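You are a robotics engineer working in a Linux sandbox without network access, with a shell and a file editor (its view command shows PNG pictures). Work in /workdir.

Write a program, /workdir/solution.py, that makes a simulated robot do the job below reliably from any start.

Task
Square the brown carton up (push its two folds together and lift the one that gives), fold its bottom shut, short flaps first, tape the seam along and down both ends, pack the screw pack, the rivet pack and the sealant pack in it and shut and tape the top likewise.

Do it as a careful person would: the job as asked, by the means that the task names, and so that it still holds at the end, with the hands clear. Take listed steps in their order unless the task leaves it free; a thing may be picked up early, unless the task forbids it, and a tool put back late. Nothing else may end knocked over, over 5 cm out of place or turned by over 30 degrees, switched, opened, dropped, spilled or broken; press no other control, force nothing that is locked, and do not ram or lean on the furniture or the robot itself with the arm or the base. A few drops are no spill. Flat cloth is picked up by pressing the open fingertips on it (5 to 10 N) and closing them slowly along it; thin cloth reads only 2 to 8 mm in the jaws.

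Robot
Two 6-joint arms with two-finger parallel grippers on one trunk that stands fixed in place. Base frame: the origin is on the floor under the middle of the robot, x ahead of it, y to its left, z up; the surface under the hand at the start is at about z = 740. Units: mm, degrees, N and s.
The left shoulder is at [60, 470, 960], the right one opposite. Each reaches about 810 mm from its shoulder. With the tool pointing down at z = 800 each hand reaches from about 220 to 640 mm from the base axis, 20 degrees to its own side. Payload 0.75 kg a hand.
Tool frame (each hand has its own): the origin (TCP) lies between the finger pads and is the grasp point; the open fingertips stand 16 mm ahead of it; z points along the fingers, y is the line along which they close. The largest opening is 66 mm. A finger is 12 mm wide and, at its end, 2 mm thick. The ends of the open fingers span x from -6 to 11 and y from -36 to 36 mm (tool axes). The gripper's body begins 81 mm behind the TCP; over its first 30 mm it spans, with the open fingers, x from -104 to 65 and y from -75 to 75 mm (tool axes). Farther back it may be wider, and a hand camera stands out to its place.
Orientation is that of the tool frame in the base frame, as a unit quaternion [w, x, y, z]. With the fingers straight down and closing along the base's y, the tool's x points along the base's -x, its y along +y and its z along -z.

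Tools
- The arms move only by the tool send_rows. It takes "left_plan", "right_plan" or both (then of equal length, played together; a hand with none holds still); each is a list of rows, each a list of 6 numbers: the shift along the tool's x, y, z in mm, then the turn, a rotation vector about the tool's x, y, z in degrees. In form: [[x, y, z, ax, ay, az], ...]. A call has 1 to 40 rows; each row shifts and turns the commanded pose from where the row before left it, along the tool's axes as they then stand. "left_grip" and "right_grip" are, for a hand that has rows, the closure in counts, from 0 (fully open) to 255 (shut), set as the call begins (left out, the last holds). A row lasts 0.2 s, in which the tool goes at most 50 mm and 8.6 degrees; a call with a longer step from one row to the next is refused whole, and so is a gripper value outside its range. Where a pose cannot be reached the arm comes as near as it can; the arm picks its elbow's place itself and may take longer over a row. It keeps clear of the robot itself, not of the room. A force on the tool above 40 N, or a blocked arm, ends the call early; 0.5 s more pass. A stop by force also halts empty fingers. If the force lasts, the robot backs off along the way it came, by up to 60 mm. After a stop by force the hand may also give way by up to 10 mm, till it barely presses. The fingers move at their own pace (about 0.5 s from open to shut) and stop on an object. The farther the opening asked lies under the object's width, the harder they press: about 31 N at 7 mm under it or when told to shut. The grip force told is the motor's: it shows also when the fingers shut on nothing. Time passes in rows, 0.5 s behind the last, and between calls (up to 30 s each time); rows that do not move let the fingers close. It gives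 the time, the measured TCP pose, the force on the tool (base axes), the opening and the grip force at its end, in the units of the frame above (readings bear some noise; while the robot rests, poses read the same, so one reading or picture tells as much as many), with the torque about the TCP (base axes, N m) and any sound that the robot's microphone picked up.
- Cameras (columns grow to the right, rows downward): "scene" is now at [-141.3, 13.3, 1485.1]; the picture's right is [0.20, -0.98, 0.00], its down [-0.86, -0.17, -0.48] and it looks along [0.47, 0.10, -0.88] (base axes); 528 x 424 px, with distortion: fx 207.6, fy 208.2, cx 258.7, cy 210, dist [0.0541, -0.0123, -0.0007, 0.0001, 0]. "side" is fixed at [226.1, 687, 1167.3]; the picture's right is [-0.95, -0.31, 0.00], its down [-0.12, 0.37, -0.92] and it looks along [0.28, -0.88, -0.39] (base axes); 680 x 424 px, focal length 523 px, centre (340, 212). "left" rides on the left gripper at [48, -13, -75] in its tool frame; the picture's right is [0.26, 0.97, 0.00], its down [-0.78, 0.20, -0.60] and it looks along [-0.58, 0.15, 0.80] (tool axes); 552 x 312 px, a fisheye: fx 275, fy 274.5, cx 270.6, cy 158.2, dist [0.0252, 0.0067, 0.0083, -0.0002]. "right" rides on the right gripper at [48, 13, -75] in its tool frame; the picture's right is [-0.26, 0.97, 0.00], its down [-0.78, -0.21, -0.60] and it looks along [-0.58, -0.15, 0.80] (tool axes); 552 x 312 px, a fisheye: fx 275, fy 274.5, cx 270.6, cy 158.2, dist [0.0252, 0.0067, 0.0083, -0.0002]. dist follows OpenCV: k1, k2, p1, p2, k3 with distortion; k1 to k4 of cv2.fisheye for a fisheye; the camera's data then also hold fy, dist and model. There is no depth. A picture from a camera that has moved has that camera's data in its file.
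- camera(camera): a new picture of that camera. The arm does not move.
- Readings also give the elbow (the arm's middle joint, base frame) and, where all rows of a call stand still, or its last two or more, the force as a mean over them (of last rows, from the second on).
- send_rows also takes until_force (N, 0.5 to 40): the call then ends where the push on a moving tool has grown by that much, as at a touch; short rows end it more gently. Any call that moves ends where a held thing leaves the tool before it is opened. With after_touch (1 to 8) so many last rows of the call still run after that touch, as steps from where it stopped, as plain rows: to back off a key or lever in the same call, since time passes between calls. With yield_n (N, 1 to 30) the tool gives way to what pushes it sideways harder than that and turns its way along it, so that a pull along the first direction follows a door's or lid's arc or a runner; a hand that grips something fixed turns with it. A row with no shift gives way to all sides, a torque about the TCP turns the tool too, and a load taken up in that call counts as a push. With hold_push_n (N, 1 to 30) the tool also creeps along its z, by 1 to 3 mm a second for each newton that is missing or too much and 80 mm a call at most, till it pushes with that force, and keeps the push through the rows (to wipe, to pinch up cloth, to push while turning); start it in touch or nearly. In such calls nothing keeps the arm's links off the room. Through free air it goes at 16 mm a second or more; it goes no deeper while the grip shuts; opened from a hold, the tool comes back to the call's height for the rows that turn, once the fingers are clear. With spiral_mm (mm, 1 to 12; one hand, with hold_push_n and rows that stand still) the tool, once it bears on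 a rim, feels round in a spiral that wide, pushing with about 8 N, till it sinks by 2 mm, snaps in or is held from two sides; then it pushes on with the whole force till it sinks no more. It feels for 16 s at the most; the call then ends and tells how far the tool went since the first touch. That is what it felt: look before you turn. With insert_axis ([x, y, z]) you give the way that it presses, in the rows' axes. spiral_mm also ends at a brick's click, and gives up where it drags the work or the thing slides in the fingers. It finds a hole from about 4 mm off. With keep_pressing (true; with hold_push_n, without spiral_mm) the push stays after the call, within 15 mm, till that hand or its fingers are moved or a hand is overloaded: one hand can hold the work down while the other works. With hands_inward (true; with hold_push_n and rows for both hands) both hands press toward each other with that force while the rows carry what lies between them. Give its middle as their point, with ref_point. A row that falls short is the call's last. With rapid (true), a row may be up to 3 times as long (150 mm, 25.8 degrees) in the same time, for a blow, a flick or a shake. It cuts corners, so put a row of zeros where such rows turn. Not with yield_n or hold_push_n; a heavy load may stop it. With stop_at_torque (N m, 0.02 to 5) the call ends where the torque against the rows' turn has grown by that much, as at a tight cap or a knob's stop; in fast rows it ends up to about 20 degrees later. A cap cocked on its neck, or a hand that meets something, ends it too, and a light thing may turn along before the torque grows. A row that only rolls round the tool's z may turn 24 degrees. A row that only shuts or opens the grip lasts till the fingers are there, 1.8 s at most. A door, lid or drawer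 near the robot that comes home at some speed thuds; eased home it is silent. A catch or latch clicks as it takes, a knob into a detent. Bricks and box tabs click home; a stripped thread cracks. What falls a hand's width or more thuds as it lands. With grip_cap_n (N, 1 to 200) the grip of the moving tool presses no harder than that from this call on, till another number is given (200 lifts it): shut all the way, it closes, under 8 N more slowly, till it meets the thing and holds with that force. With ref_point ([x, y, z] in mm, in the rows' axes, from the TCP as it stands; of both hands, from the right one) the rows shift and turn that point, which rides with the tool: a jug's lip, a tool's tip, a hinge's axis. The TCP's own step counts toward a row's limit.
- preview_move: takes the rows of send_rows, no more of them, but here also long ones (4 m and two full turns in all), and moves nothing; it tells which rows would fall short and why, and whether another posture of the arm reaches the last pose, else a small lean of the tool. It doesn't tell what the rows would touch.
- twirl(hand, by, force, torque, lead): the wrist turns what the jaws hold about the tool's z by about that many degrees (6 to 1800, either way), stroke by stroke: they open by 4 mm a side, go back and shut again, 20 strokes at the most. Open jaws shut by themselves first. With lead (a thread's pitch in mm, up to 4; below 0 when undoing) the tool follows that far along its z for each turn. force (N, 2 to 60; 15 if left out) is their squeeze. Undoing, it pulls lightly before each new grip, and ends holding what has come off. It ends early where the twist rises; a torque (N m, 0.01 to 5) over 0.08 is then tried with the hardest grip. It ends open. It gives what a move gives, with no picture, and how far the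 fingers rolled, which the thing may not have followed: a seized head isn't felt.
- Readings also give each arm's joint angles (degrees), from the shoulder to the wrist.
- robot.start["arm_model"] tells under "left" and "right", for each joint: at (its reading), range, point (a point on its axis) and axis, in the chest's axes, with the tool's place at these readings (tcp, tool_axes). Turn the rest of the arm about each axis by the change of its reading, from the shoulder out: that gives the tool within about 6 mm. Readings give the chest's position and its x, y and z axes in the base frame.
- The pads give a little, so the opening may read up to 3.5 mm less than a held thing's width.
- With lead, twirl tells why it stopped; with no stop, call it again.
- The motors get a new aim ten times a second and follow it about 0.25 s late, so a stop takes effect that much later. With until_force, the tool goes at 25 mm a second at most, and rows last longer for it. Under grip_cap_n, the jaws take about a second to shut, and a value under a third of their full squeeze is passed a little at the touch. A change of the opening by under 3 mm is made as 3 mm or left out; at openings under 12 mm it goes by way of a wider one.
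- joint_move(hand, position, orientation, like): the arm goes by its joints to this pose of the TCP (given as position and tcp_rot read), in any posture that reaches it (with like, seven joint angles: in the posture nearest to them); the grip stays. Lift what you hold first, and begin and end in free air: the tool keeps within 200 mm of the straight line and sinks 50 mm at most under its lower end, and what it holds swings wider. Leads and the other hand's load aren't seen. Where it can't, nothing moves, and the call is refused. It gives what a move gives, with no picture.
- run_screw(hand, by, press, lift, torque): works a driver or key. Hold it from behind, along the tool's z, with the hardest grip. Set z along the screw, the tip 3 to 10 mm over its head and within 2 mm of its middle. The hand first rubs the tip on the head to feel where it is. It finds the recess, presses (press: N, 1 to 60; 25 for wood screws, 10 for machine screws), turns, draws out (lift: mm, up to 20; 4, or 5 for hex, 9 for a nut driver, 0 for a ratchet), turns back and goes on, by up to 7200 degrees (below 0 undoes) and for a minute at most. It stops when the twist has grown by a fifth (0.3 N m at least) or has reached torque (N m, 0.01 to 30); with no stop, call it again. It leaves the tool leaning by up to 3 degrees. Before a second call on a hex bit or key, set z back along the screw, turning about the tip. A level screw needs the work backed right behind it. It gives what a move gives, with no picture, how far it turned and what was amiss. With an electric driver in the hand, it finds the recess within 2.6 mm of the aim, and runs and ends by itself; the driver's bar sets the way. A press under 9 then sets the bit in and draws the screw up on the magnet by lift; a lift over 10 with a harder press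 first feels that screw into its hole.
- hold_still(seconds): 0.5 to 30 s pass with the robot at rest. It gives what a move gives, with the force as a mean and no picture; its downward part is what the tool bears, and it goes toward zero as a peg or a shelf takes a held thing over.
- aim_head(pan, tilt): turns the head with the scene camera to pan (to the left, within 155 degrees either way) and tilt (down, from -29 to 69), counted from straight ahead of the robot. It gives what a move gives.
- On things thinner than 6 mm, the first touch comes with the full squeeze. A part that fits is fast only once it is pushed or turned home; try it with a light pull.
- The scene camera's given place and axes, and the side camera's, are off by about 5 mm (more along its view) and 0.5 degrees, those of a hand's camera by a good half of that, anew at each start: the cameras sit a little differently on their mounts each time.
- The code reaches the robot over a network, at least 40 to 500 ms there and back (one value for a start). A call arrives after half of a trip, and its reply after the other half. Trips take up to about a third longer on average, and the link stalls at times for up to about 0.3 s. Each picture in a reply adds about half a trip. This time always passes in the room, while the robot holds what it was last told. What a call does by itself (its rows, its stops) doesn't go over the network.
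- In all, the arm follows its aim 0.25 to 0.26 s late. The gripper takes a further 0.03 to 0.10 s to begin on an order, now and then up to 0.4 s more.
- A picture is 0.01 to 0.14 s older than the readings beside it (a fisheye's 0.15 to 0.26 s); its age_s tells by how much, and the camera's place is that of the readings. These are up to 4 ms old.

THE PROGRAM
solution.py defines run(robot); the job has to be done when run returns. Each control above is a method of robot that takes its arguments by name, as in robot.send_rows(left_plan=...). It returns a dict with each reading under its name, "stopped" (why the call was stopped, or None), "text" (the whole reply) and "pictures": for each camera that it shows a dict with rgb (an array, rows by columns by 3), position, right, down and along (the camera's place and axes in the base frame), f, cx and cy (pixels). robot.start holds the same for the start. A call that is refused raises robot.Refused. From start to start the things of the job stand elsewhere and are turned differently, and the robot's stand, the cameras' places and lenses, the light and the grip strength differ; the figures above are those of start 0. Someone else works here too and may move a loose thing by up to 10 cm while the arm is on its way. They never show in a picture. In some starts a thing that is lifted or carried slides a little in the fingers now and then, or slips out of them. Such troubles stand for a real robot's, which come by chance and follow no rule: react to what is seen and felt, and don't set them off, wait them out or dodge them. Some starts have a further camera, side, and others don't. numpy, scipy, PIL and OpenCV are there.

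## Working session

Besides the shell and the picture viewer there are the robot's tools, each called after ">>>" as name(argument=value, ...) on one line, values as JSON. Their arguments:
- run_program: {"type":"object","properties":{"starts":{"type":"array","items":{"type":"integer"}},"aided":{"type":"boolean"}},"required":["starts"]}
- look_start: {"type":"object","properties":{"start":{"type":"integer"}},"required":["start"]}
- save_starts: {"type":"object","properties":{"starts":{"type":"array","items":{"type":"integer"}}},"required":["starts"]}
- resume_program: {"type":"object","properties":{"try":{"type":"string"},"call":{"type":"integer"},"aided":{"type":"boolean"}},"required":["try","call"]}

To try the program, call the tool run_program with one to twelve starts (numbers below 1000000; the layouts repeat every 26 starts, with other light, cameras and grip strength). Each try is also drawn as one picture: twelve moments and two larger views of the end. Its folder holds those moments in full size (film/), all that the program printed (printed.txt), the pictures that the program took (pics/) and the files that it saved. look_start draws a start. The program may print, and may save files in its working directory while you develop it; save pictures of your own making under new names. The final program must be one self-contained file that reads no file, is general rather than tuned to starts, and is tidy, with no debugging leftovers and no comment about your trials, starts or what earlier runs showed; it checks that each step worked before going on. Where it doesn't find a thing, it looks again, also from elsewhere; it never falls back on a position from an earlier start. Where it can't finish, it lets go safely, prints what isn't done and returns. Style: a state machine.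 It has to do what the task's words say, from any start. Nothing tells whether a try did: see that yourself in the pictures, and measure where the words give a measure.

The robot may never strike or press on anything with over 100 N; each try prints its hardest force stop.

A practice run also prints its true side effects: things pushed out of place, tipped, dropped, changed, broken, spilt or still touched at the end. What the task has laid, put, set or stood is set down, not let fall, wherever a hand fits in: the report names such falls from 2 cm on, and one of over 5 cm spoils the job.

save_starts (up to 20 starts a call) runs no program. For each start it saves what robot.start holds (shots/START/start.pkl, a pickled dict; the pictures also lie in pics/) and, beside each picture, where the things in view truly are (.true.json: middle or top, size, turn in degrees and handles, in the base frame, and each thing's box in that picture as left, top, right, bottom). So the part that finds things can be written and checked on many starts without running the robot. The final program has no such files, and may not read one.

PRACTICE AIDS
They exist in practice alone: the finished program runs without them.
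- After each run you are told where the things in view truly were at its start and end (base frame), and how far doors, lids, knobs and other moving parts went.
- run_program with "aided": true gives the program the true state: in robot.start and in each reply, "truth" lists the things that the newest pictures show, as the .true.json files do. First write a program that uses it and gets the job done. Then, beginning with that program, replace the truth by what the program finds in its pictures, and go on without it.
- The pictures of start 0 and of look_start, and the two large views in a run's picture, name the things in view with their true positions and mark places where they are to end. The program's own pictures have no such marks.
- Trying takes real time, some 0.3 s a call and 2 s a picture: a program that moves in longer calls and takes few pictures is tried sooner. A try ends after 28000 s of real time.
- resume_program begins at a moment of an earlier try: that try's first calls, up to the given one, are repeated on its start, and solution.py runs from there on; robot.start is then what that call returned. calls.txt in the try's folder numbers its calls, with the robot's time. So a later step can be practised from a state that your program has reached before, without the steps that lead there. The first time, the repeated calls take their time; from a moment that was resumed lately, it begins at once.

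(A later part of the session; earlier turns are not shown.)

```bash
cd /workdir && cat src/job.py
```

```text
# ---------------------------------------------------------------- the job

FLAT_PLACE, WORK_PLACE = on_bench(432, -110, -80), on_bench(400, -158, -72)
RESTS = [vec(80, y, TABLE) for y in (-90, 0, 90)]
SLOTS = {"screw pack": (-48, 42), "rivet pack": (58, 40), "sealant pack": (0, -32)}
LEANS = (0, -7, 7, -14, 14, -21, 21, -28, 28)
UP, CREASED, BENT, SPRUNG, DOWN = (0, 0, 0, 0), (45, 45, 0, 0), (50, 50, 22, 22), (80, 80, 53, 53), (90, 90, 90, 90)
SPREAD = dict(right=SHUT, left=OPEN)
MOST_VISITS = 10
LEVEL, WRIST_UP = vec(0, 0, 100, 0, 0, 0), vec(0, 0, 100, -90, -90, 0)


class Job(Senses):
    """The state machine: each state does one step, checks it and returns the next state."""

    def __init__(self, robot):
        super().__init__(robot)
        self.unpacked, self.seams = list(PACKS), 0
        self.held = self.gun_home = None

    def run(self):
        state, visits = self.survey, collections.Counter()
        while state and visits[state] < MOST_VISITS:
            visits[state] += 1
            try:
                state = state()
            except (Trouble, self.robot.Refused) as trouble:
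                print(f"{state.__name__}: {trouble}")
                state = self.recover
        if state:
            self.give_up()

    def give_up(self):
        with contextlib.suppress(Trouble, self.robot.Refused):
            self.let_go()
        undone = ["squaring the carton up"] * (self.carton is None) + ["shutting and taping its bottom"] * (self.seams == 0)
        print("Not done:", ", ".join([*undone, *[f"packing the {name}" for name in self.unpacked], "shutting and taping its top"]))

    def let_go(self):
        """Takes the hands off the carton, puts back what they carry and parks them."""
        arms = self.arms
        name, carrier, pose, rise = self.held if self.held and arms.width[self.held[1]] > 10 else [None] * 4
        arms.move(grip={h: max(arms.opening[h], 24) for h in HANDS if h != carrier}, wait=1, **arms.goal)
        for hand in sorted(HANDS, key=lambda h: -arms.at(h).p[2]):
            if hand == carrier:
                arms.withdraw(hand, 0, 1250 if name == GUN else 1070)
            elif not arms.parked(hand):
                arms.withdraw(hand, 80, 1070)
                self.park(hand)
        if name == GUN:
            self.return_gun()
        elif name:
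            self.put(carrier, pose, rise)
        self.held = None

    def recover(self):
        """After any trouble: lets go, looks how far the job has truly come and goes on from there."""
        self.let_go()
        last = self.carton
        if last is None:
            return self.clear_bench if self.calibrated else self.survey
        if self.seams and self.unpacked:
            shapes = [(dict(lying=0, upper=UP, lower=90), self.check_contents)]
            shapes += [] if last.lower else [(dict(lying=0), self.tip_over), (dict(lying=1), self.set_upright)]
        elif last.upper[NEAR] > 30:
            shapes = [(dict(upper=SPRUNG), self.shut_again), (dict(upper=DOWN), self.check_seam)]
        elif last.upper[RIGHT] > 30:
            shapes = [(dict(upper=CREASED), self.fold_long), (dict(upper=BENT), self.fold_long), (dict(upper=SPRUNG), self.shut_again)]
        elif self.seams:
            shapes = [(dict(upper=UP), self.fold_top), (dict(upper=CREASED), self.fold_top)]
        else:
            shapes = [(dict(lying=0, corner=corner), self.overfold) for corner in (45, 70, 95, 120)]
            if last.lying:
                shapes += [(dict(corner=8), self.shift_flat), *[(dict(corner=corner), self.stand) for corner in (32, 56, 80)]]
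        return self.recognise(shapes, 160, range(-24, 25, 8))

    def survey(self):
        self.robot.aim_head(**GAZE)
        self.park(*HANDS)
        self.arms.move(grip={h: OPEN for h in HANDS})
        self.calibrate()
        return self.clear_bench

    def easiest(self, options, others, rise):
        """Of (cost, hand, pose, ...) the cheapest that can be reached from above and keeps the hand clear of other things."""
        for _, hand, pose, *rest in sorted(options, key=lambda option: option[0]):
            body = pose @ hand_points(OPEN)
            postures = [self.arms.solve(hand, pose + up * Z, PARK, margin=5) for up in (0, rise)]
            clear = body[:, 2].min() > (TABLE if pose.p[2] > TABLE else BENCH) + 3 and clearance(body, others) > 6
            if clear and all(q is not None and q[2] > 28 and q[4] > 15 for q in postures):
                return hand, pose, *rest
        raise Trouble("no hand can get at it")

    def others(self, name):
        return [pack_block(other, self.things[other]) for other in self.unpacked if other != name]

    def take(self, name, hand, grasp, rise):
        """Picks a thing up, the tool posed as `grasp` in its frame."""
        arms, pose = self.arms, self.things[name] @ grasp
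        opening, squeeze = (44, HARDEST) if name == GUN else (OPEN, GENTLY)
        arms.go(42, grip={hand: OPEN}, **{hand: arms.posture(hand, pose + rise * Z)})
        arms.settle(hand)
        arms.go(20, **{hand: pose + 70 * Z + 35 * unit(pose.R[:, 0] * (1, 1, 0))})
        self.things[name] = self.see_closely(name, hand, 25)
        pose = self.things[name] @ grasp
        arms.go(15, grip={hand: opening}, **{hand: pose + 45 * Z})
        self.see_closely(name, hand, 35)
        arms.steer(hand, pose + 32 * Z)
        arms.steer(hand, pose + Z, times=2)
        check(arms.miss(hand) < 10, f"the fingers have not got round the {name}")
        arms.go(grip={hand: SHUT}, squeeze=squeeze, wait=6)
        self.held = name, hand, pose, rise
        arms.go(20, **{hand: pose + rise * Z})
        check(arms.width[hand] > 10, f"the {name} has not come along")

    def put(self, hand, pose, rise):
        arms = self.arms
        arms.go(30, **{hand: arms.posture(hand, pose + rise * Z)})
        arms.go(15, **{hand: pose + 15 * Z})
        check(arms.miss(hand) < 14, "something is in the way")
        arms.steer(hand, pose + 2 * Z)
        arms.go(grip={hand: min(arms.width[hand] + 14, OPEN)}, wait=1)
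        self.held = None
        arms.go(20, **{hand: pose + rise * Z})
        arms.go(42, **{hand: PARK})

    def clear_bench(self):
        """Sets the packs aside on the robot's own table, one at a time."""
        self.see(*self.unpacked)
        waiting = [name for name in self.unpacked if self.things[name].p[2] < TABLE]
        if not waiting:
            return self.shift_flat
        name = min(waiting, key=lambda name: self.things[name].p[0])
        pack, others = self.things[name], self.others(name)
        hand, pose, pitch, roll = self.easiest([(abs(pitch) + 4 * abs(lean) + 5 * (pose := on_pack(pack, pitch, lean, roll)).R[0, 0], hand, pose, pitch, roll)
                                                for hand, pitch, lean, roll in itertools.product(HANDS, range(-54, 55, 9), LEANS, (0, 180))], others, 150)
        free = [Pose(p, turn(Z, yaw)) for p in RESTS for yaw in (0, 180, -25, 25, 155, 205) if clearance(p[None] + 20 * Z, others) > 45]
        _, down = self.easiest([(np.linalg.norm(rotvec(pose.R.T @ (down := on_pack(rest, pitch, 0, roll)).R)) / 20 - 50 * abs(rest.R[0, 0]) + rest.p[1] / 10, hand, down)
                                for rest in free], others, 70)
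        self.take(name, hand, pack.inv() @ pose, 150)
        self.put(hand, down, 70)
        return self.clear_bench

    def shift_flat(self):
        """Slides the flat carton to where both hands reach its folds: pressed in the middle it shifts, near its end it turns."""
        arms, flat, self.carton = self.arms, self.see_flat(), None
        shift, twist = FLAT_PLACE @ (100, 0, 0) - flat @ (100, 0, 0), wrap(yaw_of(FLAT_PLACE) - yaw_of(flat))
        log(shift, twist)
        if np.linalg.norm(shift) < 18 and abs(twist) < 5:
            return self.square
        if np.linalg.norm(shift) > (18 if abs(twist) < 5 else 50):
            way = [flat @ (75, 0, 15) + share * (shift + 10 * unit(shift)) for share in np.linspace(0, 1, 5)]
        else:
            way = [flat.about(flat @ (100, 0, 0), Z, share * (twist + 4 * np.sign(twist))) @ (240, 0, 15) for share in np.linspace(0, 1, 5)]
        arms.go(42, grip=dict(right=SHUT), right=arms.posture("right", on_flat(way[0] + 50 * Z)))
        arms.go(10, right=[on_flat(way[0]), on_flat(way[0], -7 * Z), *[on_flat(b, 3 * unit(b - a) - 7 * Z) for a, b in zip(way, way[1:])],
                           on_flat(way[-1], -7 * Z), on_flat(way[-1] + 10 * Z)])
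        arms.go(42, right=[on_flat(way[-1] + 80 * Z), PARK])
        return self.shift_flat

    def square(self):
        """Pushes the flat carton's folds together and lifts the right one, past the right angle so that it stays open."""
        arms, flat = self.arms, self.flat

        def beside(gap, height):
            return dict(left=on_left_fold(flat, gap, height), right=on_right_fold(flat, 3, 11, gap=gap) + height * Z)

        def lift(step, *stages):
            """Each stage gives the carton's corner, both hands' tilts and the push. Tells how far apart the folds then are."""
            arms.go(step, step / 2, left=[on_left_fold(flat, 0, touched, tilt, push * X - 6 * Z) for _, tilt, _, push in stages],
                    right=[on_right_fold(flat, corner, tilt, push) for corner, _, tilt, push in stages])
            peek(self, 'side')
            return np.linalg.norm(arms.at("left") @ FINGERTIP - arms.at("right") @ vec(-5, 0, 7))

        arms.go(grip=dict(left=4.5, right=45), **{h: arms.posture(h, pose) for h, pose in beside(16, 70).items()})
        arms.settle(*HANDS)
        arms.go(15, **beside(12, 8))
        arms.go(4, left=on_left_fold(flat, 12, force=-4 * Z), right=beside(12, 0)["right"])
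        touched = np.clip((arms.at("left").p - arms.aim("left").p)[2] - 1, 0, 8)
        span = lift(4, (3, 36, 11, 0), (3, 36, 11, 8), (12, 36, 11, 8), *[(12, 30 + 2 * k, 12 + 4 * (-1) ** k, 18) for k in range(7)])
        shrunk = span - lift(5, (16, 40, 20, 17), (24, 40, 25, 12), (36, 40, 28, 7))
        log(span, shrunk)
        if not 1 < shrunk < 25:
            lift(8, (20, 36, 22, 6), (3, 36, 11, 4), (3, 36, 11, 0))
            raise Trouble("the carton has not opened")
        arc = ((36, 40, 28), (48, 43, 25), (60, 46, 10), (72, 48, -3), (85, 49, -10), (97, 49, -15))
        lift(8, *[(*stage, 3) for stage in arc[1:]], *[(*stage, 1) for stage in arc[-2::-1]], (30, 40, 25, 0))
        arms.go(25, left=[on_left_fold(flat, 10, 30, 40), on_left_fold(flat, 20, 120)], right=[on_right_fold(flat, 30, 25, gap=15) + up * Z for up in (10, 120)])
        arms.go(42, left=PARK, right=PARK)
        self.carton = Carton(flat @ Pose((85 * cosd(34), 0, 0)), lying=1, corner=34)
        self.see_carton((-12, -6, 0, 6, 12))
        return self.stand

    def pinch(self, hand):
        self.arms.go(grip={hand: SHUT}, wait=3)
        check(1 < self.arms.width[hand] < 8, f"the {hand} hand has missed its flap")

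    def stand(self):
        """Takes the lying carton by the upper one of its bottom flaps and stands it up, bottom uppermost."""
        arms, lying = self.arms, self.carton
        pinch = pinching(lying, -10, 0)
        scoop = [pinch.about(pinch.p, lying.place.R[:, 0], -pitch) + lying.place.R @ (0, depth, up) for pitch, depth, up in
                 ((45, -62, 110), (45, -62, 8), (32, -25, -2), (16, 0, -2))]
        arms.go(42, grip=dict(right=50), right=arms.posture("right", scoop[0], vec(70, 0, 140, -100, 60, 50)))
        arms.go(12, right=scoop[1])
        arms.go(12, right=scoop[2:])
        self.pinch("right")
        corner = lying.corner + 16
        self.carton = Carton(WORK_PLACE @ Pose(20 * X), corner=corner)
        end = pinching(self.carton, -10, 0)
        way = {r: scoop[-1].toward(end, (r - 16) / 74) for r in (18, 30, 45, 68, 90)}
        arms.go(15, 5, right=[pose + (BENCH + 221 * sind(r) + 170 * sind(corner + 4) * cosd(r) + 15 - pose.p[2]) * Z for r, pose in way.items()])
        arms.go(5, right=end)
        arms.go(grip=dict(right=40), wait=2)
        arms.go(30, right=[end.back(95), PARK])
        self.see_carton((-16, -8, 0, 8, 16))
        return self.overfold

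    def overfold(self):
        """Shifts the far wall past the right angle while the left hand stops the rest, so that the carton stays square."""
        arms, carton = self.arms, self.carton
        pinch = pinching(carton)
        arms.go(42, grip=dict(left=SHUT, right=40), left=arms.posture("left", on_left_wall(carton, 70) + 60 * Z, WRIST_UP), right=arms.posture("right", pinch.back(110)))
        arms.settle(*HANDS)
        arms.go(15, left=on_left_wall(carton, 15), right=pinch)
        self.pinch("right")
        shapes = [Carton(WORK_PLACE + 2 * Z, corner=corner) for corner in (*np.linspace(carton.corner, 136, 6), 120, 100, 80)]
        arms.go(8, left=[on_left_wall(shape) for shape in shapes], right=[pinching(shape) for shape in shapes])
        arms.go(20, left=on_left_wall(shapes[-1], 90) + 60 * Z, right=(pinching(shapes[-1]) + -2 * Z).pushing(-5 * Z))
        self.see_carton((-8, 0, 8), place=WORK_PLACE, corner=80)
        return self.fold_left

    def crease(self, *hands):
        """Bends short flaps all the way in, so that they no longer stand up.

        One hand alone pushes close to the wall that the other holds, so as not to push the walls askew."""
        arms, angles = self.arms, (0, 15, 30, 45, 60, 80, 104)
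        holder, = set(HANDS) - set(hands) or [None]
        top = self.carton.top() @ Pose(OWN_SIDE.get(holder, 0) * 85 * (self.carton.across() - Y))
        aside = lambda angle: np.interp(angle, (25, 70), (30 * OWN_SIDE.get(holder, 0), 0))
        hold = {holder: [arms.aim(holder).pushing(top.R @ (-4 * OWN_SIDE[holder] * cosd(a) * (a > 0), 0, -5)) for a in angles]} if holder else {}
        arms.go(grip={h: 40 for h in hands}, **{h: arms.posture(h, on_short_flap(top, h, 0, aside(0), gap=60) + 50 * Z) for h in hands})
        arms.settle(*hands)
        arms.go(12, **{h: [on_short_flap(top, h, 0, aside(0), gap=gap) for gap in (50, 4)] for h in hands})
        arms.go(7, **{h: [on_short_flap(top, h, a, aside(a), force=4.5 * (a > 0)) for a in angles] for h in hands}, **hold); peek(self, 'side')
        arms.go(15, **{h: [on_short_flap(top, h, a, aside(90), gap=gap) for a, gap in ((75, 4), (50, 4), (0, 30))] for h in hands})
        self.see_carton(place=on_bench(*top.p[:2], yaw_of(top)), corner=90, upper=(45, 45 * ("right" in hands), 0, 0))

    def fold_left(self):
        self.crease("left")
        return self.fold_right

    def fold_right(self):
        arms, pinch, hold = self.arms, self.arms.aim("right"), on_near_flap(self.carton.top())
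        arms.go(15, grip=dict(left=30), left=[hold.back(70), hold])
        self.pinch("left")
        arms.go(grip=dict(right=30), wait=2, right=pinch)
        arms.go(20, right=pinch.back(95))
        self.crease("right")
        arms.go(grip=dict(left=30), wait=2, left=hold)
        arms.go(20, left=hold.back(70))
        return self.fold_long

    def fold_top(self):
        self.centred()
        self.crease(*HANDS)
        return self.fold_long

    def centred(self):
        """The standing carton; if it has strayed from the work place, both hands first move it back by its end walls."""
        arms, carton = self.arms, self.see_carton()
        off = WORK_PLACE.inv() @ carton.place
        if np.linalg.norm(off.p) < 25 and abs(yaw_of(off)) < 5:
            return carton

        def hold(top, *stages):
            return {h: [by_end_wall(top, h, *stage) for stage in stages] for h in HANDS}

        begin, end = carton.top(), carton.but(place=WORK_PLACE).top()
        arms.go(grip={h: OPEN for h in HANDS}, **{h: arms.posture(h, by_end_wall(begin, h, 50, 40)) for h in HANDS})
        arms.go(6, **hold(begin, (10, 0), (0, 0), (0, 0, 9), (0, 6, 9)))
        arms.go(6, 2, **hold(end, (0, 6, 9), (0, 0, 9), (0, 0), (15, 0)))
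        arms.go(20, **hold(end, (50, 80)))
        self.park(*HANDS)
        return self.see_carton(place=WORK_PLACE)

    def push_long(self, hand, **other_hand):
        arms, top = self.arms, self.carton.top()
        before = on_long_flap(top, hand, 0, SPREAD[hand])
        arms.go(20, grip={hand: SPREAD[hand]}, **{hand: [before + OWN_SIDE[hand] * 60 * top.R[:, 0], before]})
        arms.go(7, **{hand: [on_long_flap(top, hand, a, SPREAD[hand], force=f) for a, f in ((25, 0), (45, 3), (65, 6), (80, 9), (90, 15))]}, **other_hand)

    def keep_shut(self):
        """The left hand stays across the seam and holds both long flaps down."""
        pose = on_long_flap(self.carton.top(), "right", 90)
        self.arms.go(right=[pose, pose + 100 * Z, PARK])
        self.see_carton(upper=DOWN)
        log("      height", (self.arms.at("left") @ FINGERTIP - self.carton.top().p)[2])
        check((self.arms.at("left") @ FINGERTIP - self.carton.top().p)[2] < 28, "the long flaps have not gone down")
        return self.fetch_gun

    def fold_long(self):
        """Bends the long flaps in over the short ones; then one hand after the other lets go and pushes its flap down."""
        arms, top = self.arms, self.centred().top()
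        arms.go(20, grip={h: 48 for h in HANDS}, **{h: [arms.posture(h, forking(top, h, -10).back(40)), forking(top, h, -10)] for h in HANDS})
        arms.go(8, **{h: [forking(top, h, 50), forking(top, h, 75, 3), forking(top, h, 98, 5)] for h in HANDS})
        arms.go(swing=3, grip={h: 16 for h in HANDS}, **{h: [bending(top, h, a, 1, 5) for a in (12, 25, 45)] for h in HANDS})
        arms.go(swing=3, grip={h: SHUT for h in HANDS}, wait=2, **{h: [bending(top, h, a, force=4) for a in (45, 52)] for h in HANDS}); peek(self, 'side')
        make_way = [bending(top, "left", a, force=8).pushing(f * top.R[:, 1]) for a, f in ((48, 1), (40, 3), (25, 3), (20, 1), (20, 0))]
        for hand, other_hand in (("right", dict(left=make_way)), ("left", {})):
            loose = bending(top, hand, 35) + 6 * Z
            arms.go(swing=4, **{hand: loose})
            arms.go(grip={hand: 16}, wait=1)
            arms.go(15, **{hand: [loose.back(45), loose.back(85)]})
            self.push_long(hand, **other_hand)
        return self.keep_shut

    def shut_again(self):
        """Pushes long flaps down that have been shut before."""
        top = self.centred().top()
        for hand in SPREAD:
            self.arms.go(**{hand: self.arms.posture(hand, on_long_flap(top, hand, 0) + top.R @ (OWN_SIDE[hand] * 90, 0, 70))})
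            self.push_long(hand)
        return self.keep_shut

    def fetch_gun(self):
        self.see(GUN)
        self.take(GUN, "right", holding_gun(Pose()), 220)
        if self.gun_home is None or np.linalg.norm(self.things[GUN].p - self.gun_home.p) > 35:
            self.gun_home = self.things[GUN]
        return self.seat_gun

    def seat_gun(self):
        """The gun droops in the fingers: its nose is propped on the bench while the hand turns square to it."""
        def prop(step, swing, *stages):
            self.arms.go(step, swing, right=[self.arms.posture("right", propping_gun(*stage), LEVEL) for stage in stages])

        self.see_seat()
        prop(25, 6, (45, 40, 70))
        prop(10, 4, (45, 40), (45, 25), (45, 10), (48, 0), (60, 0))
        prop(25, 6, (75, 0, 30), (90, 0, 140))
        check(abs(self.see_seat()[0]) < 14, "the tape gun sits askew in the fingers")
        return self.tape_right_end

    def roll(self, step, *stages, twist=0):
        self.arms.go(step, 4, right=[rolling(self.carton.top(), self.seat, twist, *stage) for stage in stages])

    def tape_right_end(self):
        """Rolls up the wall. The push twists the gun between the fingers, and their opening tells by how much."""
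        arms, z, handle = self.arms, -43, self.arms.width["right"]
        twist = lambda: -PAD_TWIST * np.clip(arms.width["right"] - handle, 0, 7)
        self.roll(25, (AT_WALL + 60, 20, -30), (AT_WALL + 30, z, -45))
        self.roll(6, (AT_WALL, z, -45, (-3, 0)))
        for _ in range(9):
            self.roll(6, (AT_WALL, z, -45, (-6.5, 0)), twist=twist())
            below = -roller_height(self.carton.top(), arms.at("right"), self.seat, twist())
            if below < 12:
                return self.tape_seam
            z += min(below - 7, 13)
        raise Trouble("the roller does not get up the wall")

    def tape_seam(self):
        """Rolls over the edge and along the seam; once the tape holds the flaps, the left hand moves aside and holds the carton."""
        arms, top, r = self.arms, self.carton.top(), ROLLER_RADIUS
        self.roll(6, (AT_WALL + 2, -10, -42), (AT_WALL + 4, 10, -32), (AT_WALL - 8, r + 14, -15), (108, r + 10, -5), (108, r, 0), (108, r, 0, (0, -6)))
        self.roll(6, (20, r, 5, (-2, -6)), (20, r, 5, (0, -9)))
        straddle = arms.aim("left"); peek(self, 'side')
        arms.go(grip=dict(left=30), left=[straddle, straddle + 40 * Z, arms.posture("left", on_far_corner(top, 28))])
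        arms.go(6, left=[on_far_corner(top), on_far_corner(top, force=27)])
        self.roll(12, (-112, r, 20, (0, -6)))
        check("rip" in arms.heard, "no tape has come off the roll")
        return self.tape_left_end

    def tape_left_end(self):
        """The hand twists the roller against the wall until tape is heard to come off the roll, and then rolls it down."""
        arms, top = self.arms, self.carton.top()
        self.roll(6, (-116, ROLLER_RADIUS, 25), (-AT_WALL, 15, 45), (-AT_WALL - 8, 2, 62), (-AT_WALL - 10, -18, 70), (-AT_WALL, -18, 70))
        rolled, twist = 0, 0
        while rolled < 36 and twist < 22 and not (rolled and "snap" in arms.heard):
            arms.steer("right", rolling(top, self.seat, twist, 2 - AT_WALL, -18 - rolled, 70, (3, 0)))
            twist += 0 if rolled and "rip" in arms.heard else 2
            rolled += 8 if rolled or "rip" in arms.heard else 0
        self.roll(6, (-AT_WALL - 14, -10 - rolled, 62))
        arms.go(left=[on_far_corner(top), *[on_far_corner(top, up) + top.R @ (x, y, 0) for x, y, up in ((0, 0, 18), (-105, 52, 18), (-305, 52, 53))], PARK])
        self.roll(15, (-185, -35, 30), (-205, -30, 15))
        self.roll(25, (-190, 60, 10), (120, 80, 0))
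        return self.return_gun

    def return_gun(self):
        arms = self.arms
        arms.go(25, 6, right=arms.posture("right", propping_gun(90, 0, 200), LEVEL))
        pose = holding_gun(self.gun_home, *np.clip(self.see_seat(), -20, 20))
        arms.go(25, 6, right=arms.posture("right", pose + 240 * Z))
        arms.go(10, right=pose + 2 * Z)
        arms.go(grip=dict(right=44), wait=2)
        self.held = None
        arms.go(right=[pose + 120 * Z, PARK])
        return self.check_seam

    def check_seam(self):
        """The tape has to hold the flaps down, and to reach down both ends."""
        holds = self.recognise([(dict(upper=DOWN), True), (dict(upper=SPRUNG), False)], 60, (-6, 0, 6))
        if not (holds and all(map(self.see_tape, HANDS))):
            return self.shut_again
        self.seams += 1
        return self.tip_over if self.unpacked else None

    def roll_over(self, y, z, roll, then):
        """Takes the carton by its end walls at y, z and gives it a quarter turn toward the robot, after which it is as `then`."""
        arms, carton = self.arms, self.carton
        corners = carton.place.inv() @ np.concatenate([panel.corners() for panel in carton.panels()]) - (0, y, z)
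        height = lambda angle: -(corners @ turn(X, angle)[2]).min()
        begin, end = carton.place @ Pose((0, y, 0)), WORK_PLACE @ Pose((0, -40, 0))

        def hold(step, *stages):
            arms.go(step, 4, **{h: [on_end_wall(begin.toward(end, angle / 90), h, 0, height(angle) + up, roll + angle, gap, force)
                                    for angle, up, gap, force in stages] for h in HANDS})

        arms.go(grip={h: OPEN for h in HANDS}, **{h: arms.posture(h, on_end_wall(begin, h, 0, z + 40, roll, 70), WRIST_UP) for h in HANDS})
        arms.settle(*HANDS)
        hold(20, (0, 0, 40, 0), (0, 0, 10, 0))
        hold(3, (0, 0, 0, 0), (0, 0, 0, 14))
        hold(10, *[(angle, 14, 0, 14) for angle in range(0, 91, 15)], (90, 0, 0, 14))
        hold(12, (90, 0, 0, 0), (90, 5, 35, 0), (90, 40, 70, 0))
        self.carton = then
        self.see_carton(place=end @ Pose((0, z + BENCH - carton.pose().p[2], 0)))

    def tip_over(self):
        self.roll_over(45, 146, -45, self.carton.but(lying=1))
        return self.set_upright

    def set_upright(self):
        self.roll_over(22, 129, -90, self.carton.but(lying=0, upper=UP, lower=90))
        self.park(*HANDS)
        return self.pack

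    def pack(self):
        """Puts the next pack in. The hand nearly fills the carton, so it leans, and sets the pack down on one edge."""
        name = self.unpacked[0]
        self.see(*self.unpacked)
        pack, place = self.things[name], self.centred().place
        body, slot = hand_points(2 * PACKS[name][1] + 12), Pose((*SLOTS[name], 2 * BOARD))

        def inside(pitch, lean, roll):
            return on_pack(slot, pitch, 0, roll).about(slot @ (0, -np.sign(lean) * PACKS[name][1], 0), X, lean)

        def room(way):
            points = inside(*way) @ body
            gaps = (END - 12, SIDE) - np.abs(points[points[:, 2] < 2 * RIM + FLAP + 25, :2]).max(0)
            return gaps.min() + gaps.sum() / 10

        ways = [way for way in itertools.product(range(-36, 37, 4), range(-20, 21, 4), (0, 180))
                if all(self.arms.solve("right", place @ inside(*way) + up * Z, PARK, margin=12) is not None for up in (0, 215))]
        pitch, lean, roll = way = max(ways, key=room)
        log(name, way, room(way))
        _, pose = self.easiest([(abs(lean) + (pose := on_pack(pack @ Pose(R=turn(Z, end)), pitch, lean, roll)).R[1, 0], "right", pose)
                                for lean in LEANS for end in (0, 180)], self.others(name), 70)
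        self.take(name, "right", pack.inv() @ pose, 70)
        self.arms.go(30, right=Pose((150, -200, TABLE + 200), pose.R))
        self.put("right", self.see_carton().place @ inside(*way), 215)
        return self.check_contents

    def check_contents(self):
        inside = self.see_contents()
        self.unpacked = [name for name in PACKS if name not in inside]
        return self.pack if self.unpacked else self.fold_top
```

```bash
cd /workdir && cat src/senses.py src/view.py
```

```text
# ---------------------------------------------------------------- knowing where things are

GAZE = dict(pan=-20, tilt=50)
BENCH_MIDDLE, GUN_AREA = on_bench(450, -200, 0), on_bench(440, -580, 0) + 29 * Z
PACK_AREAS = [*[(on_bench(x, y, 0), 110) for y in (60, 250, -130, -320) for x in (380, 550)], (Pose((60, 0, TABLE)), 130)]


def in_clear_view(pixels):
    """Which pixels of a hand camera's picture lie beside the fingers."""
    u, v = pixels[..., 0], pixels[..., 1]
    return (np.abs(u - 275) < 265) & (v > 8) & (v < 304) & ((v < 80) | (np.abs(u - 272) < 60 + 0.2 * v))


def facing(hand, eye, target, roll, nod):
    """Tool pose from which the hand's camera, at `eye`, sees a target some degrees above the middle of its picture."""
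    tool = Pose(eye, axes(target - eye, x=turn(Z, roll) @ X)) @ MOUNT[hand].inv()
    return tool.about(eye, tool.R[:, 1], -nod)


class Senses:
    def __init__(self, robot):
        self.robot = robot
        self.arms = Arms(robot)
        self.mount, self.scene_error, self.calibrated = dict(MOUNT), np.zeros(6), False
        self.flat, self.carton, self.seat, self.things = None, None, None, {}

    def look(self, camera):
        if camera != "scene":
            self.arms.read(self.robot.hold_still(seconds=0.5))
        arms, view = self.arms, View(self.robot.camera(camera=camera)["pictures"][camera])
        if camera == "scene":
            view.pose = nudge(view.pose, self.scene_error)
            view.hide(ball for h in HANDS for ball in arm_balls(h, arms.joints(h), arms.width[h]))
        else:
            view.pose = arms.at(camera) @ self.mount[camera]
            view.hidden[:] = ~in_clear_view(np.dstack(np.indices(view.hidden.shape)[::-1]))
        return view

    def park(self, *hands):
        self.arms.go(42, **{h: PARK for h in hands})
        self.arms.settle(*hands)

    def look_from(self, hand, eye, target):
        """A picture from a parked hand, which takes its camera as near to `eye` as it can and goes back."""
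        for short, nod in itertools.product(range(0, 700, 30), (12, 0)):
            tools = [facing(hand, eye + short * unit((SHOULDER[hand] - eye) * (1, 1, 0)), target, roll, nod) for roll in range(0, 360, 10)]
            options = [q for tool in tools if (q := self.arms.solve(hand, tool, PARK, margin=8)) is not None and q[4] > 15]
            if options:
                self.arms.go(42, grip={hand: OPEN}, **{hand: min(options, key=lambda q: np.abs(q - PARK).sum())})
                view = self.look(hand)
                self.park(hand)
                return view
        return self.look(hand)

    def views(self, place):
        """Pictures of a place, for as long as more are asked for: from the head, with the head turned to it, and from the hands."""
        yield self.look("scene")
        self.robot.aim_head(pan=heading(place.p + 140 * X), tilt=58)
        view = self.look("scene")
        self.robot.aim_head(**GAZE)
        yield view
        for hand in HANDS:
            if self.arms.parked(hand):
                yield self.look_from(hand, vec(*place.p[:2], 1090), place.p)

    def see_flat(self):
        for view in self.views(BENCH_MIDDLE):
            self.flat = search_flat(view)
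            if self.flat:
                return self.flat
        raise Trouble("the flat carton is not to be seen")

    def see(self, *names):
        """Finds packs or the gun, wherever they lie."""
        areas, missing = ((GUN_AREA, 200),) if GUN in names else PACK_AREAS, list(names)
        for view in self.views(areas[0][0]):
            for name in list(missing):
                pose, share = max((find_thing(view, name, *area, range(-90, 90, 12)) for area in areas), key=lambda found: found[1])
                if share > 0.6:
                    self.things[name] = pose
                    missing.remove(name)
            if not missing:
                return
        raise Trouble(f"the {missing[0]} is not to be seen")

    def see_closely(self, name, hand, tolerance):
        """The pose of a thing that has to lie still under the hand that is about to take it."""
        pose, share = find_thing(self.look(hand), name, self.things[name], 40, range(-12, 13, 6))
        check(share > 0.45 and np.linalg.norm(pose.p - self.things[name].p) < tolerance, f"the {name} is no longer where it was")
        return pose

    def see_seat(self):
        """How the gun sits in the right hand: its droop, and how far it has slid along and across its handle."""
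        view, tool = self.look("right"), self.arms.at("right")
        red = ramp(view.red - view.yellow, 0.08, 0.25) * ramp(view.light, 0.15, 0.25)

        def covered(seat):
            gun = tool @ Pose(seat[3] * Y, turn(Z, seat[4])) @ holding_gun(Pose(), *seat[:3]).inv()
            return red[silhouette(view, coloured_parts(GUN, gun)) > 0]

        def misfit(seat):
            return (0.45 - covered(seat)).sum() + 60 * ((seat[1:] / (8, 5, 3, 3)) ** 2).sum()

        seat = min((vec(droop, along, 0, 0, 0) for droop in range(-40, 66, 4) for along in range(0, 41, 8)), key=misfit)
        seat = minimize(misfit, seat, method="Nelder-Mead", options=dict(initial_simplex=seat + 4 * np.eye(6, 5), xatol=0.1, fatol=3)).x
        log("      seat", seat, covered(seat).mean())
        if covered(seat).mean() < 0.6:
            raise Trouble("the tape gun is not in the hand")
        self.seat = seat[:3]
        return self.seat

    def see_carton(self, corners=(0,), **expected):
        """Finds the carton, which has to have the shape that is expected of it."""
        guess = self.carton.but(**expected)
        for view in self.views(guess.place):
            for reach, yaws in ((40, (-4, 0, 4)), (130, range(-24, 25, 6))):
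                carton, share = find_carton(view, guess, reach, yaws, corners)
                if share > 0.62:
                    self.carton = carton
                    return carton
        raise Trouble("the carton is not as it should be")

    def see_contents(self):
        """The packs that lie in the open carton."""
        place = self.see_carton().place
        view = self.look_from("right", place.p + 340 * Z, place.p)
        inside = lambda image: view.ground_map(image.astype(np.float32) * (1 - view.hidden), place + 38 * Z, (116, 80), 2)
        white = (np.abs(view.brown) < 0.25) & (view.light > 1.4 * np.median(inside(view.light)))
        colours = {"screw pack": view.brown < -0.15, "rivet pack": view.yellow - 1.5 * view.red > 0.35, "sealant pack": white}
        log("      contents", *[int(4 * inside(c).sum()) for c in colours.values()])
        return [name for name, colour in colours.items() if inside(colour).sum() > 0.48 * PACKS[name][0] * PACKS[name][1]]

    def see_tape(self, hand):
        """Whether tape, which is browner than card, runs from the middle of the seam and down the end wall on a hand's side."""
        top, s = self.carton.top(), OWN_SIDE[hand]
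        view, gains = self.look_from(hand, top @ (s * 240, 0, 100), top @ (s * 105, 0, -15)), []
        for face in ([(x, 2 * BOARD) for x in (5, 35, 70, 100)], [(END + 2, z) for z in (-10, -20, -30)]):
            brown = sample(view.brown, view.project(top @ [[(s * x, y, z) for y in range(-75, 76, 5)] for x, z in face]))
            card = np.r_[0.35, brown[:, :7].ravel(), brown[:, -7:].ravel()]
            gains += list(np.median(brown[:, 11:20], axis=1) / np.median(card[card > 0.11]))
        log("      tape", ints(100 * np.array(gains)))
        return min(gains) > 1.08

    def recognise(self, shapes, reach, yaws):
        """Of (changes, meaning) finds the changes to the carton that explain its picture best, and tells their meaning."""
        for view in self.views(self.carton.place):
            found = [(*find_carton(view, self.carton.but(**changes), reach, yaws, (-6, 6)), meaning) for changes, meaning in shapes]
            carton, share, meaning = max(found, key=lambda entry: support(view, entry[0]) * (1 + entry[1]))
            log("      recognise", *[f"{str(getattr(m, '__name__', m))[:8]}:{support(view, c):.0f}/{s:.2f}" for c, s, m in found])
            if share > 0.62:
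                self.carton = carton
                return meaning
        raise Trouble("the carton cannot be made out")

    def viewpoints(self, hand):
        """Joint angles from which a hand's camera sees the flat carton, each as unlike the ones before as can be."""
        view, middle = View(self.robot.start["pictures"][hand]), self.flat @ FLAT_MIDDLE
        found, random = [], np.random.default_rng(0)
        for *eye, roll, nod in random.uniform((220, -560, 1020, 0, 4), (520, 160, 1180, 360, 18), (1500, 5)):
            tool = facing(hand, vec(*eye), middle, roll, nod)
            q = self.arms.solve(hand, tool, PARK, margin=12)
            if q is None or q[4] < 25 or abs(q[3]) > 70 or abs(q[5]) > 120 or tool.p[0] > 520:
                continue
            view.pose = tool @ MOUNT[hand]
            seen = in_clear_view(view.project(self.flat @ FLAT_TOP.points)).mean()
            found.append((np.linalg.norm(middle - eye) / 600 - seen, q))
        found, chosen = [q for _, q in sorted(found, key=lambda f: f[0])[:60]], []
        while found and len(chosen) < 9:
            chosen.append(max(found, key=lambda q: min((np.abs((q - c) * (2, 1, 1, 1, 1, 0.5)).sum() for c in chosen), default=0)))
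        return sorted(chosen[:6], key=lambda q: q[5]) + chosen[6:]

    def calibrate(self):
        """Learns the arms' and cameras' errors from pictures of the flat carton, which has to lie still meanwhile."""
        flat = self.see_flat()
        fit = Calibration(self.look("scene"), flat)
        for hand in HANDS:
            for q in self.viewpoints(hand):
                self.arms.move(step=45, **{hand: q})
                fit.add(hand, self.arms.joints(hand), self.look(hand))
                if fit.count(hand) == 6:
                    break
            self.park(hand)
        log(np.array(fit.solve()), fit.zero, fit.flat.p)
        if np.linalg.norm(self.see_flat().p - flat.p) > 8 or min(map(fit.count, HANDS)) < 3:
            raise Trouble("the pictures of the flat carton do not agree")
        self.arms.zero, self.mount, self.scene_error, self.calibrated = fit.zero, fit.mount, fit.scene_error, True
# ---------------------------------------------------------------- cameras

def without_cast(rgb):
    """A picture with its nearly grey parts made grey."""
    tints = (rgb / rgb.mean(2, keepdims=True))[(np.ptp(np.log(rgb), axis=2) < 0.22) & (rgb.mean(2) > 40)]
    return rgb / np.median(tints, axis=0) if len(tints) else rgb


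class View:
    """A picture with the camera that took it."""

    def __init__(self, picture):
        self.rgb = np.asarray(picture["rgb"], np.uint8)
        R = np.column_stack([picture["right"], picture["down"], picture["along"]])
        self.pose = Pose(picture["position"], Rotation.from_matrix(R).as_matrix())
        self.focal = vec(picture["f"], picture.get("fy", picture["f"]))
        self.centre = vec(picture["cx"], picture["cy"])
        self.fisheye = picture.get("model") == "fisheye"
        self.dist = np.array(list(picture.get("dist", [])) + [0.0] * 5)[:5]
        self.smooth = without_cast(cv2.GaussianBlur(self.rgb.astype(np.float32), (0, 0), 0.7) + 4)
        logs = np.log(self.smooth)
        self.red, self.yellow = logs[..., 0] - logs[..., 1], logs[..., 1] - logs[..., 2]
        self.brown, self.off_brown = 0.55 * self.red + 0.83 * self.yellow, 0.83 * self.red - 0.55 * self.yellow
        self.light = self.smooth.max(2) / np.float32(np.percentile(self.smooth, 85))
        self.hues = np.dstack([3 * np.diff(self.smooth), self.smooth.mean(2)]) / self.smooth.mean()
        brownish = ramp(self.brown, 0.66, 0.58) * ramp(np.abs(self.off_brown), 0.08, 0.05) * ramp(self.light, 0.15, 0.25)
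        self.card, self.card_in_glare = brownish * ramp(self.brown, 0.21, 0.29), brownish * ramp(self.brown, 0.11, 0.17)
        self.dark = cv2.morphologyEx(((self.light < 0.55) & (self.brown < 0.25)).astype(np.float32), cv2.MORPH_OPEN,
                                     np.ones((5, 5)))
        self.hidden = np.zeros(self.light.shape, np.float32)

    def project(self, points):
        c = (np.asarray(points, float) - self.pose.p) @ self.pose.R
        k = self.dist
        if self.fisheye:
            r = np.maximum(np.hypot(c[..., 0], c[..., 1]), 1e-9)
            t = np.arctan2(r, c[..., 2])
            s = t * (1 + k[0] * t ** 2 + k[1] * t ** 4 + k[2] * t ** 6 + k[3] * t ** 8) / r
            return c[..., :2] * s[..., None] * self.focal + self.centre
        depth = np.maximum(c[..., 2], 1e-3)
        x, y = c[..., 0] / depth, c[..., 1] / depth
        r2 = np.minimum(x * x + y * y, 4.0)
        s = 1 + k[0] * r2 + k[1] * r2 ** 2 + k[4] * r2 ** 3
        u = x * s + 2 * k[2] * x * y + k[3] * (r2 + 2 * x * x)
        v = y * s + k[2] * (r2 + 2 * y * y) + 2 * k[3] * x * y
        return np.stack([u, v], -1) * self.focal + self.centre

    def scale(self, point):
        """Pixels per millimetre at a point."""
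        offset = point - self.pose.p
        return self.focal[0] / (np.linalg.norm(offset) if self.fisheye else max(offset @ self.pose.R[:, 2], 50))

    def hide(self, balls):
        """Marks the pixels that the robot's own parts, given as balls, may hide."""
        for centre, radius in balls:
            cv2.circle(self.hidden, self.project(centre).round().astype(int).tolist(), int(radius * self.scale(centre) + 1), 1, -1)

    def rays(self, pixels):
        pixels = np.asarray(pixels, float)
        K = np.array([[self.focal[0], 0, self.centre[0]], [0, self.focal[1], self.centre[1]], [0, 0, 1]])
        flat = pixels.reshape(-1, 1, 2)
        n = cv2.fisheye.undistortPoints(flat, K, self.dist[:4]) if self.fisheye else cv2.undistortPoints(flat, K, self.dist)
        d = np.concatenate([n.reshape(-1, 2), np.ones((len(flat), 1))], 1) @ self.pose.R.T
        return (d / np.linalg.norm(d, axis=1, keepdims=True)).reshape(pixels.shape[:-1] + (3,))

    def at_height(self, pixels, z):
        d = self.rays(pixels)
        return self.pose.p + d * ((z - self.pose.p[2]) / d[..., 2])[..., None]

    def ground_map(self, image, pose, half, cell):
        """An image of this view laid out on the x-y plane of a pose: rows along x, columns along y."""
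        x, y = np.meshgrid(*(np.arange(-h, h + cell / 2, cell) for h in half), indexing="ij")
        return sample(image, self.project(pose @ np.stack([x, y, 0 * x], -1)))


def sample(image, pixels, outside=0):
    pixels = np.asarray(pixels, np.float32)
    grid = pixels if pixels.ndim == 3 else pixels[None]
    values = cv2.remap(image, grid[..., 0], grid[..., 1], cv2.INTER_LINEAR, borderValue=outside)
    return values if pixels.ndim == 3 else values[0]


def ramp(value, zero, one):
    return np.clip((value - zero) / (one - zero), 0, 1)
```

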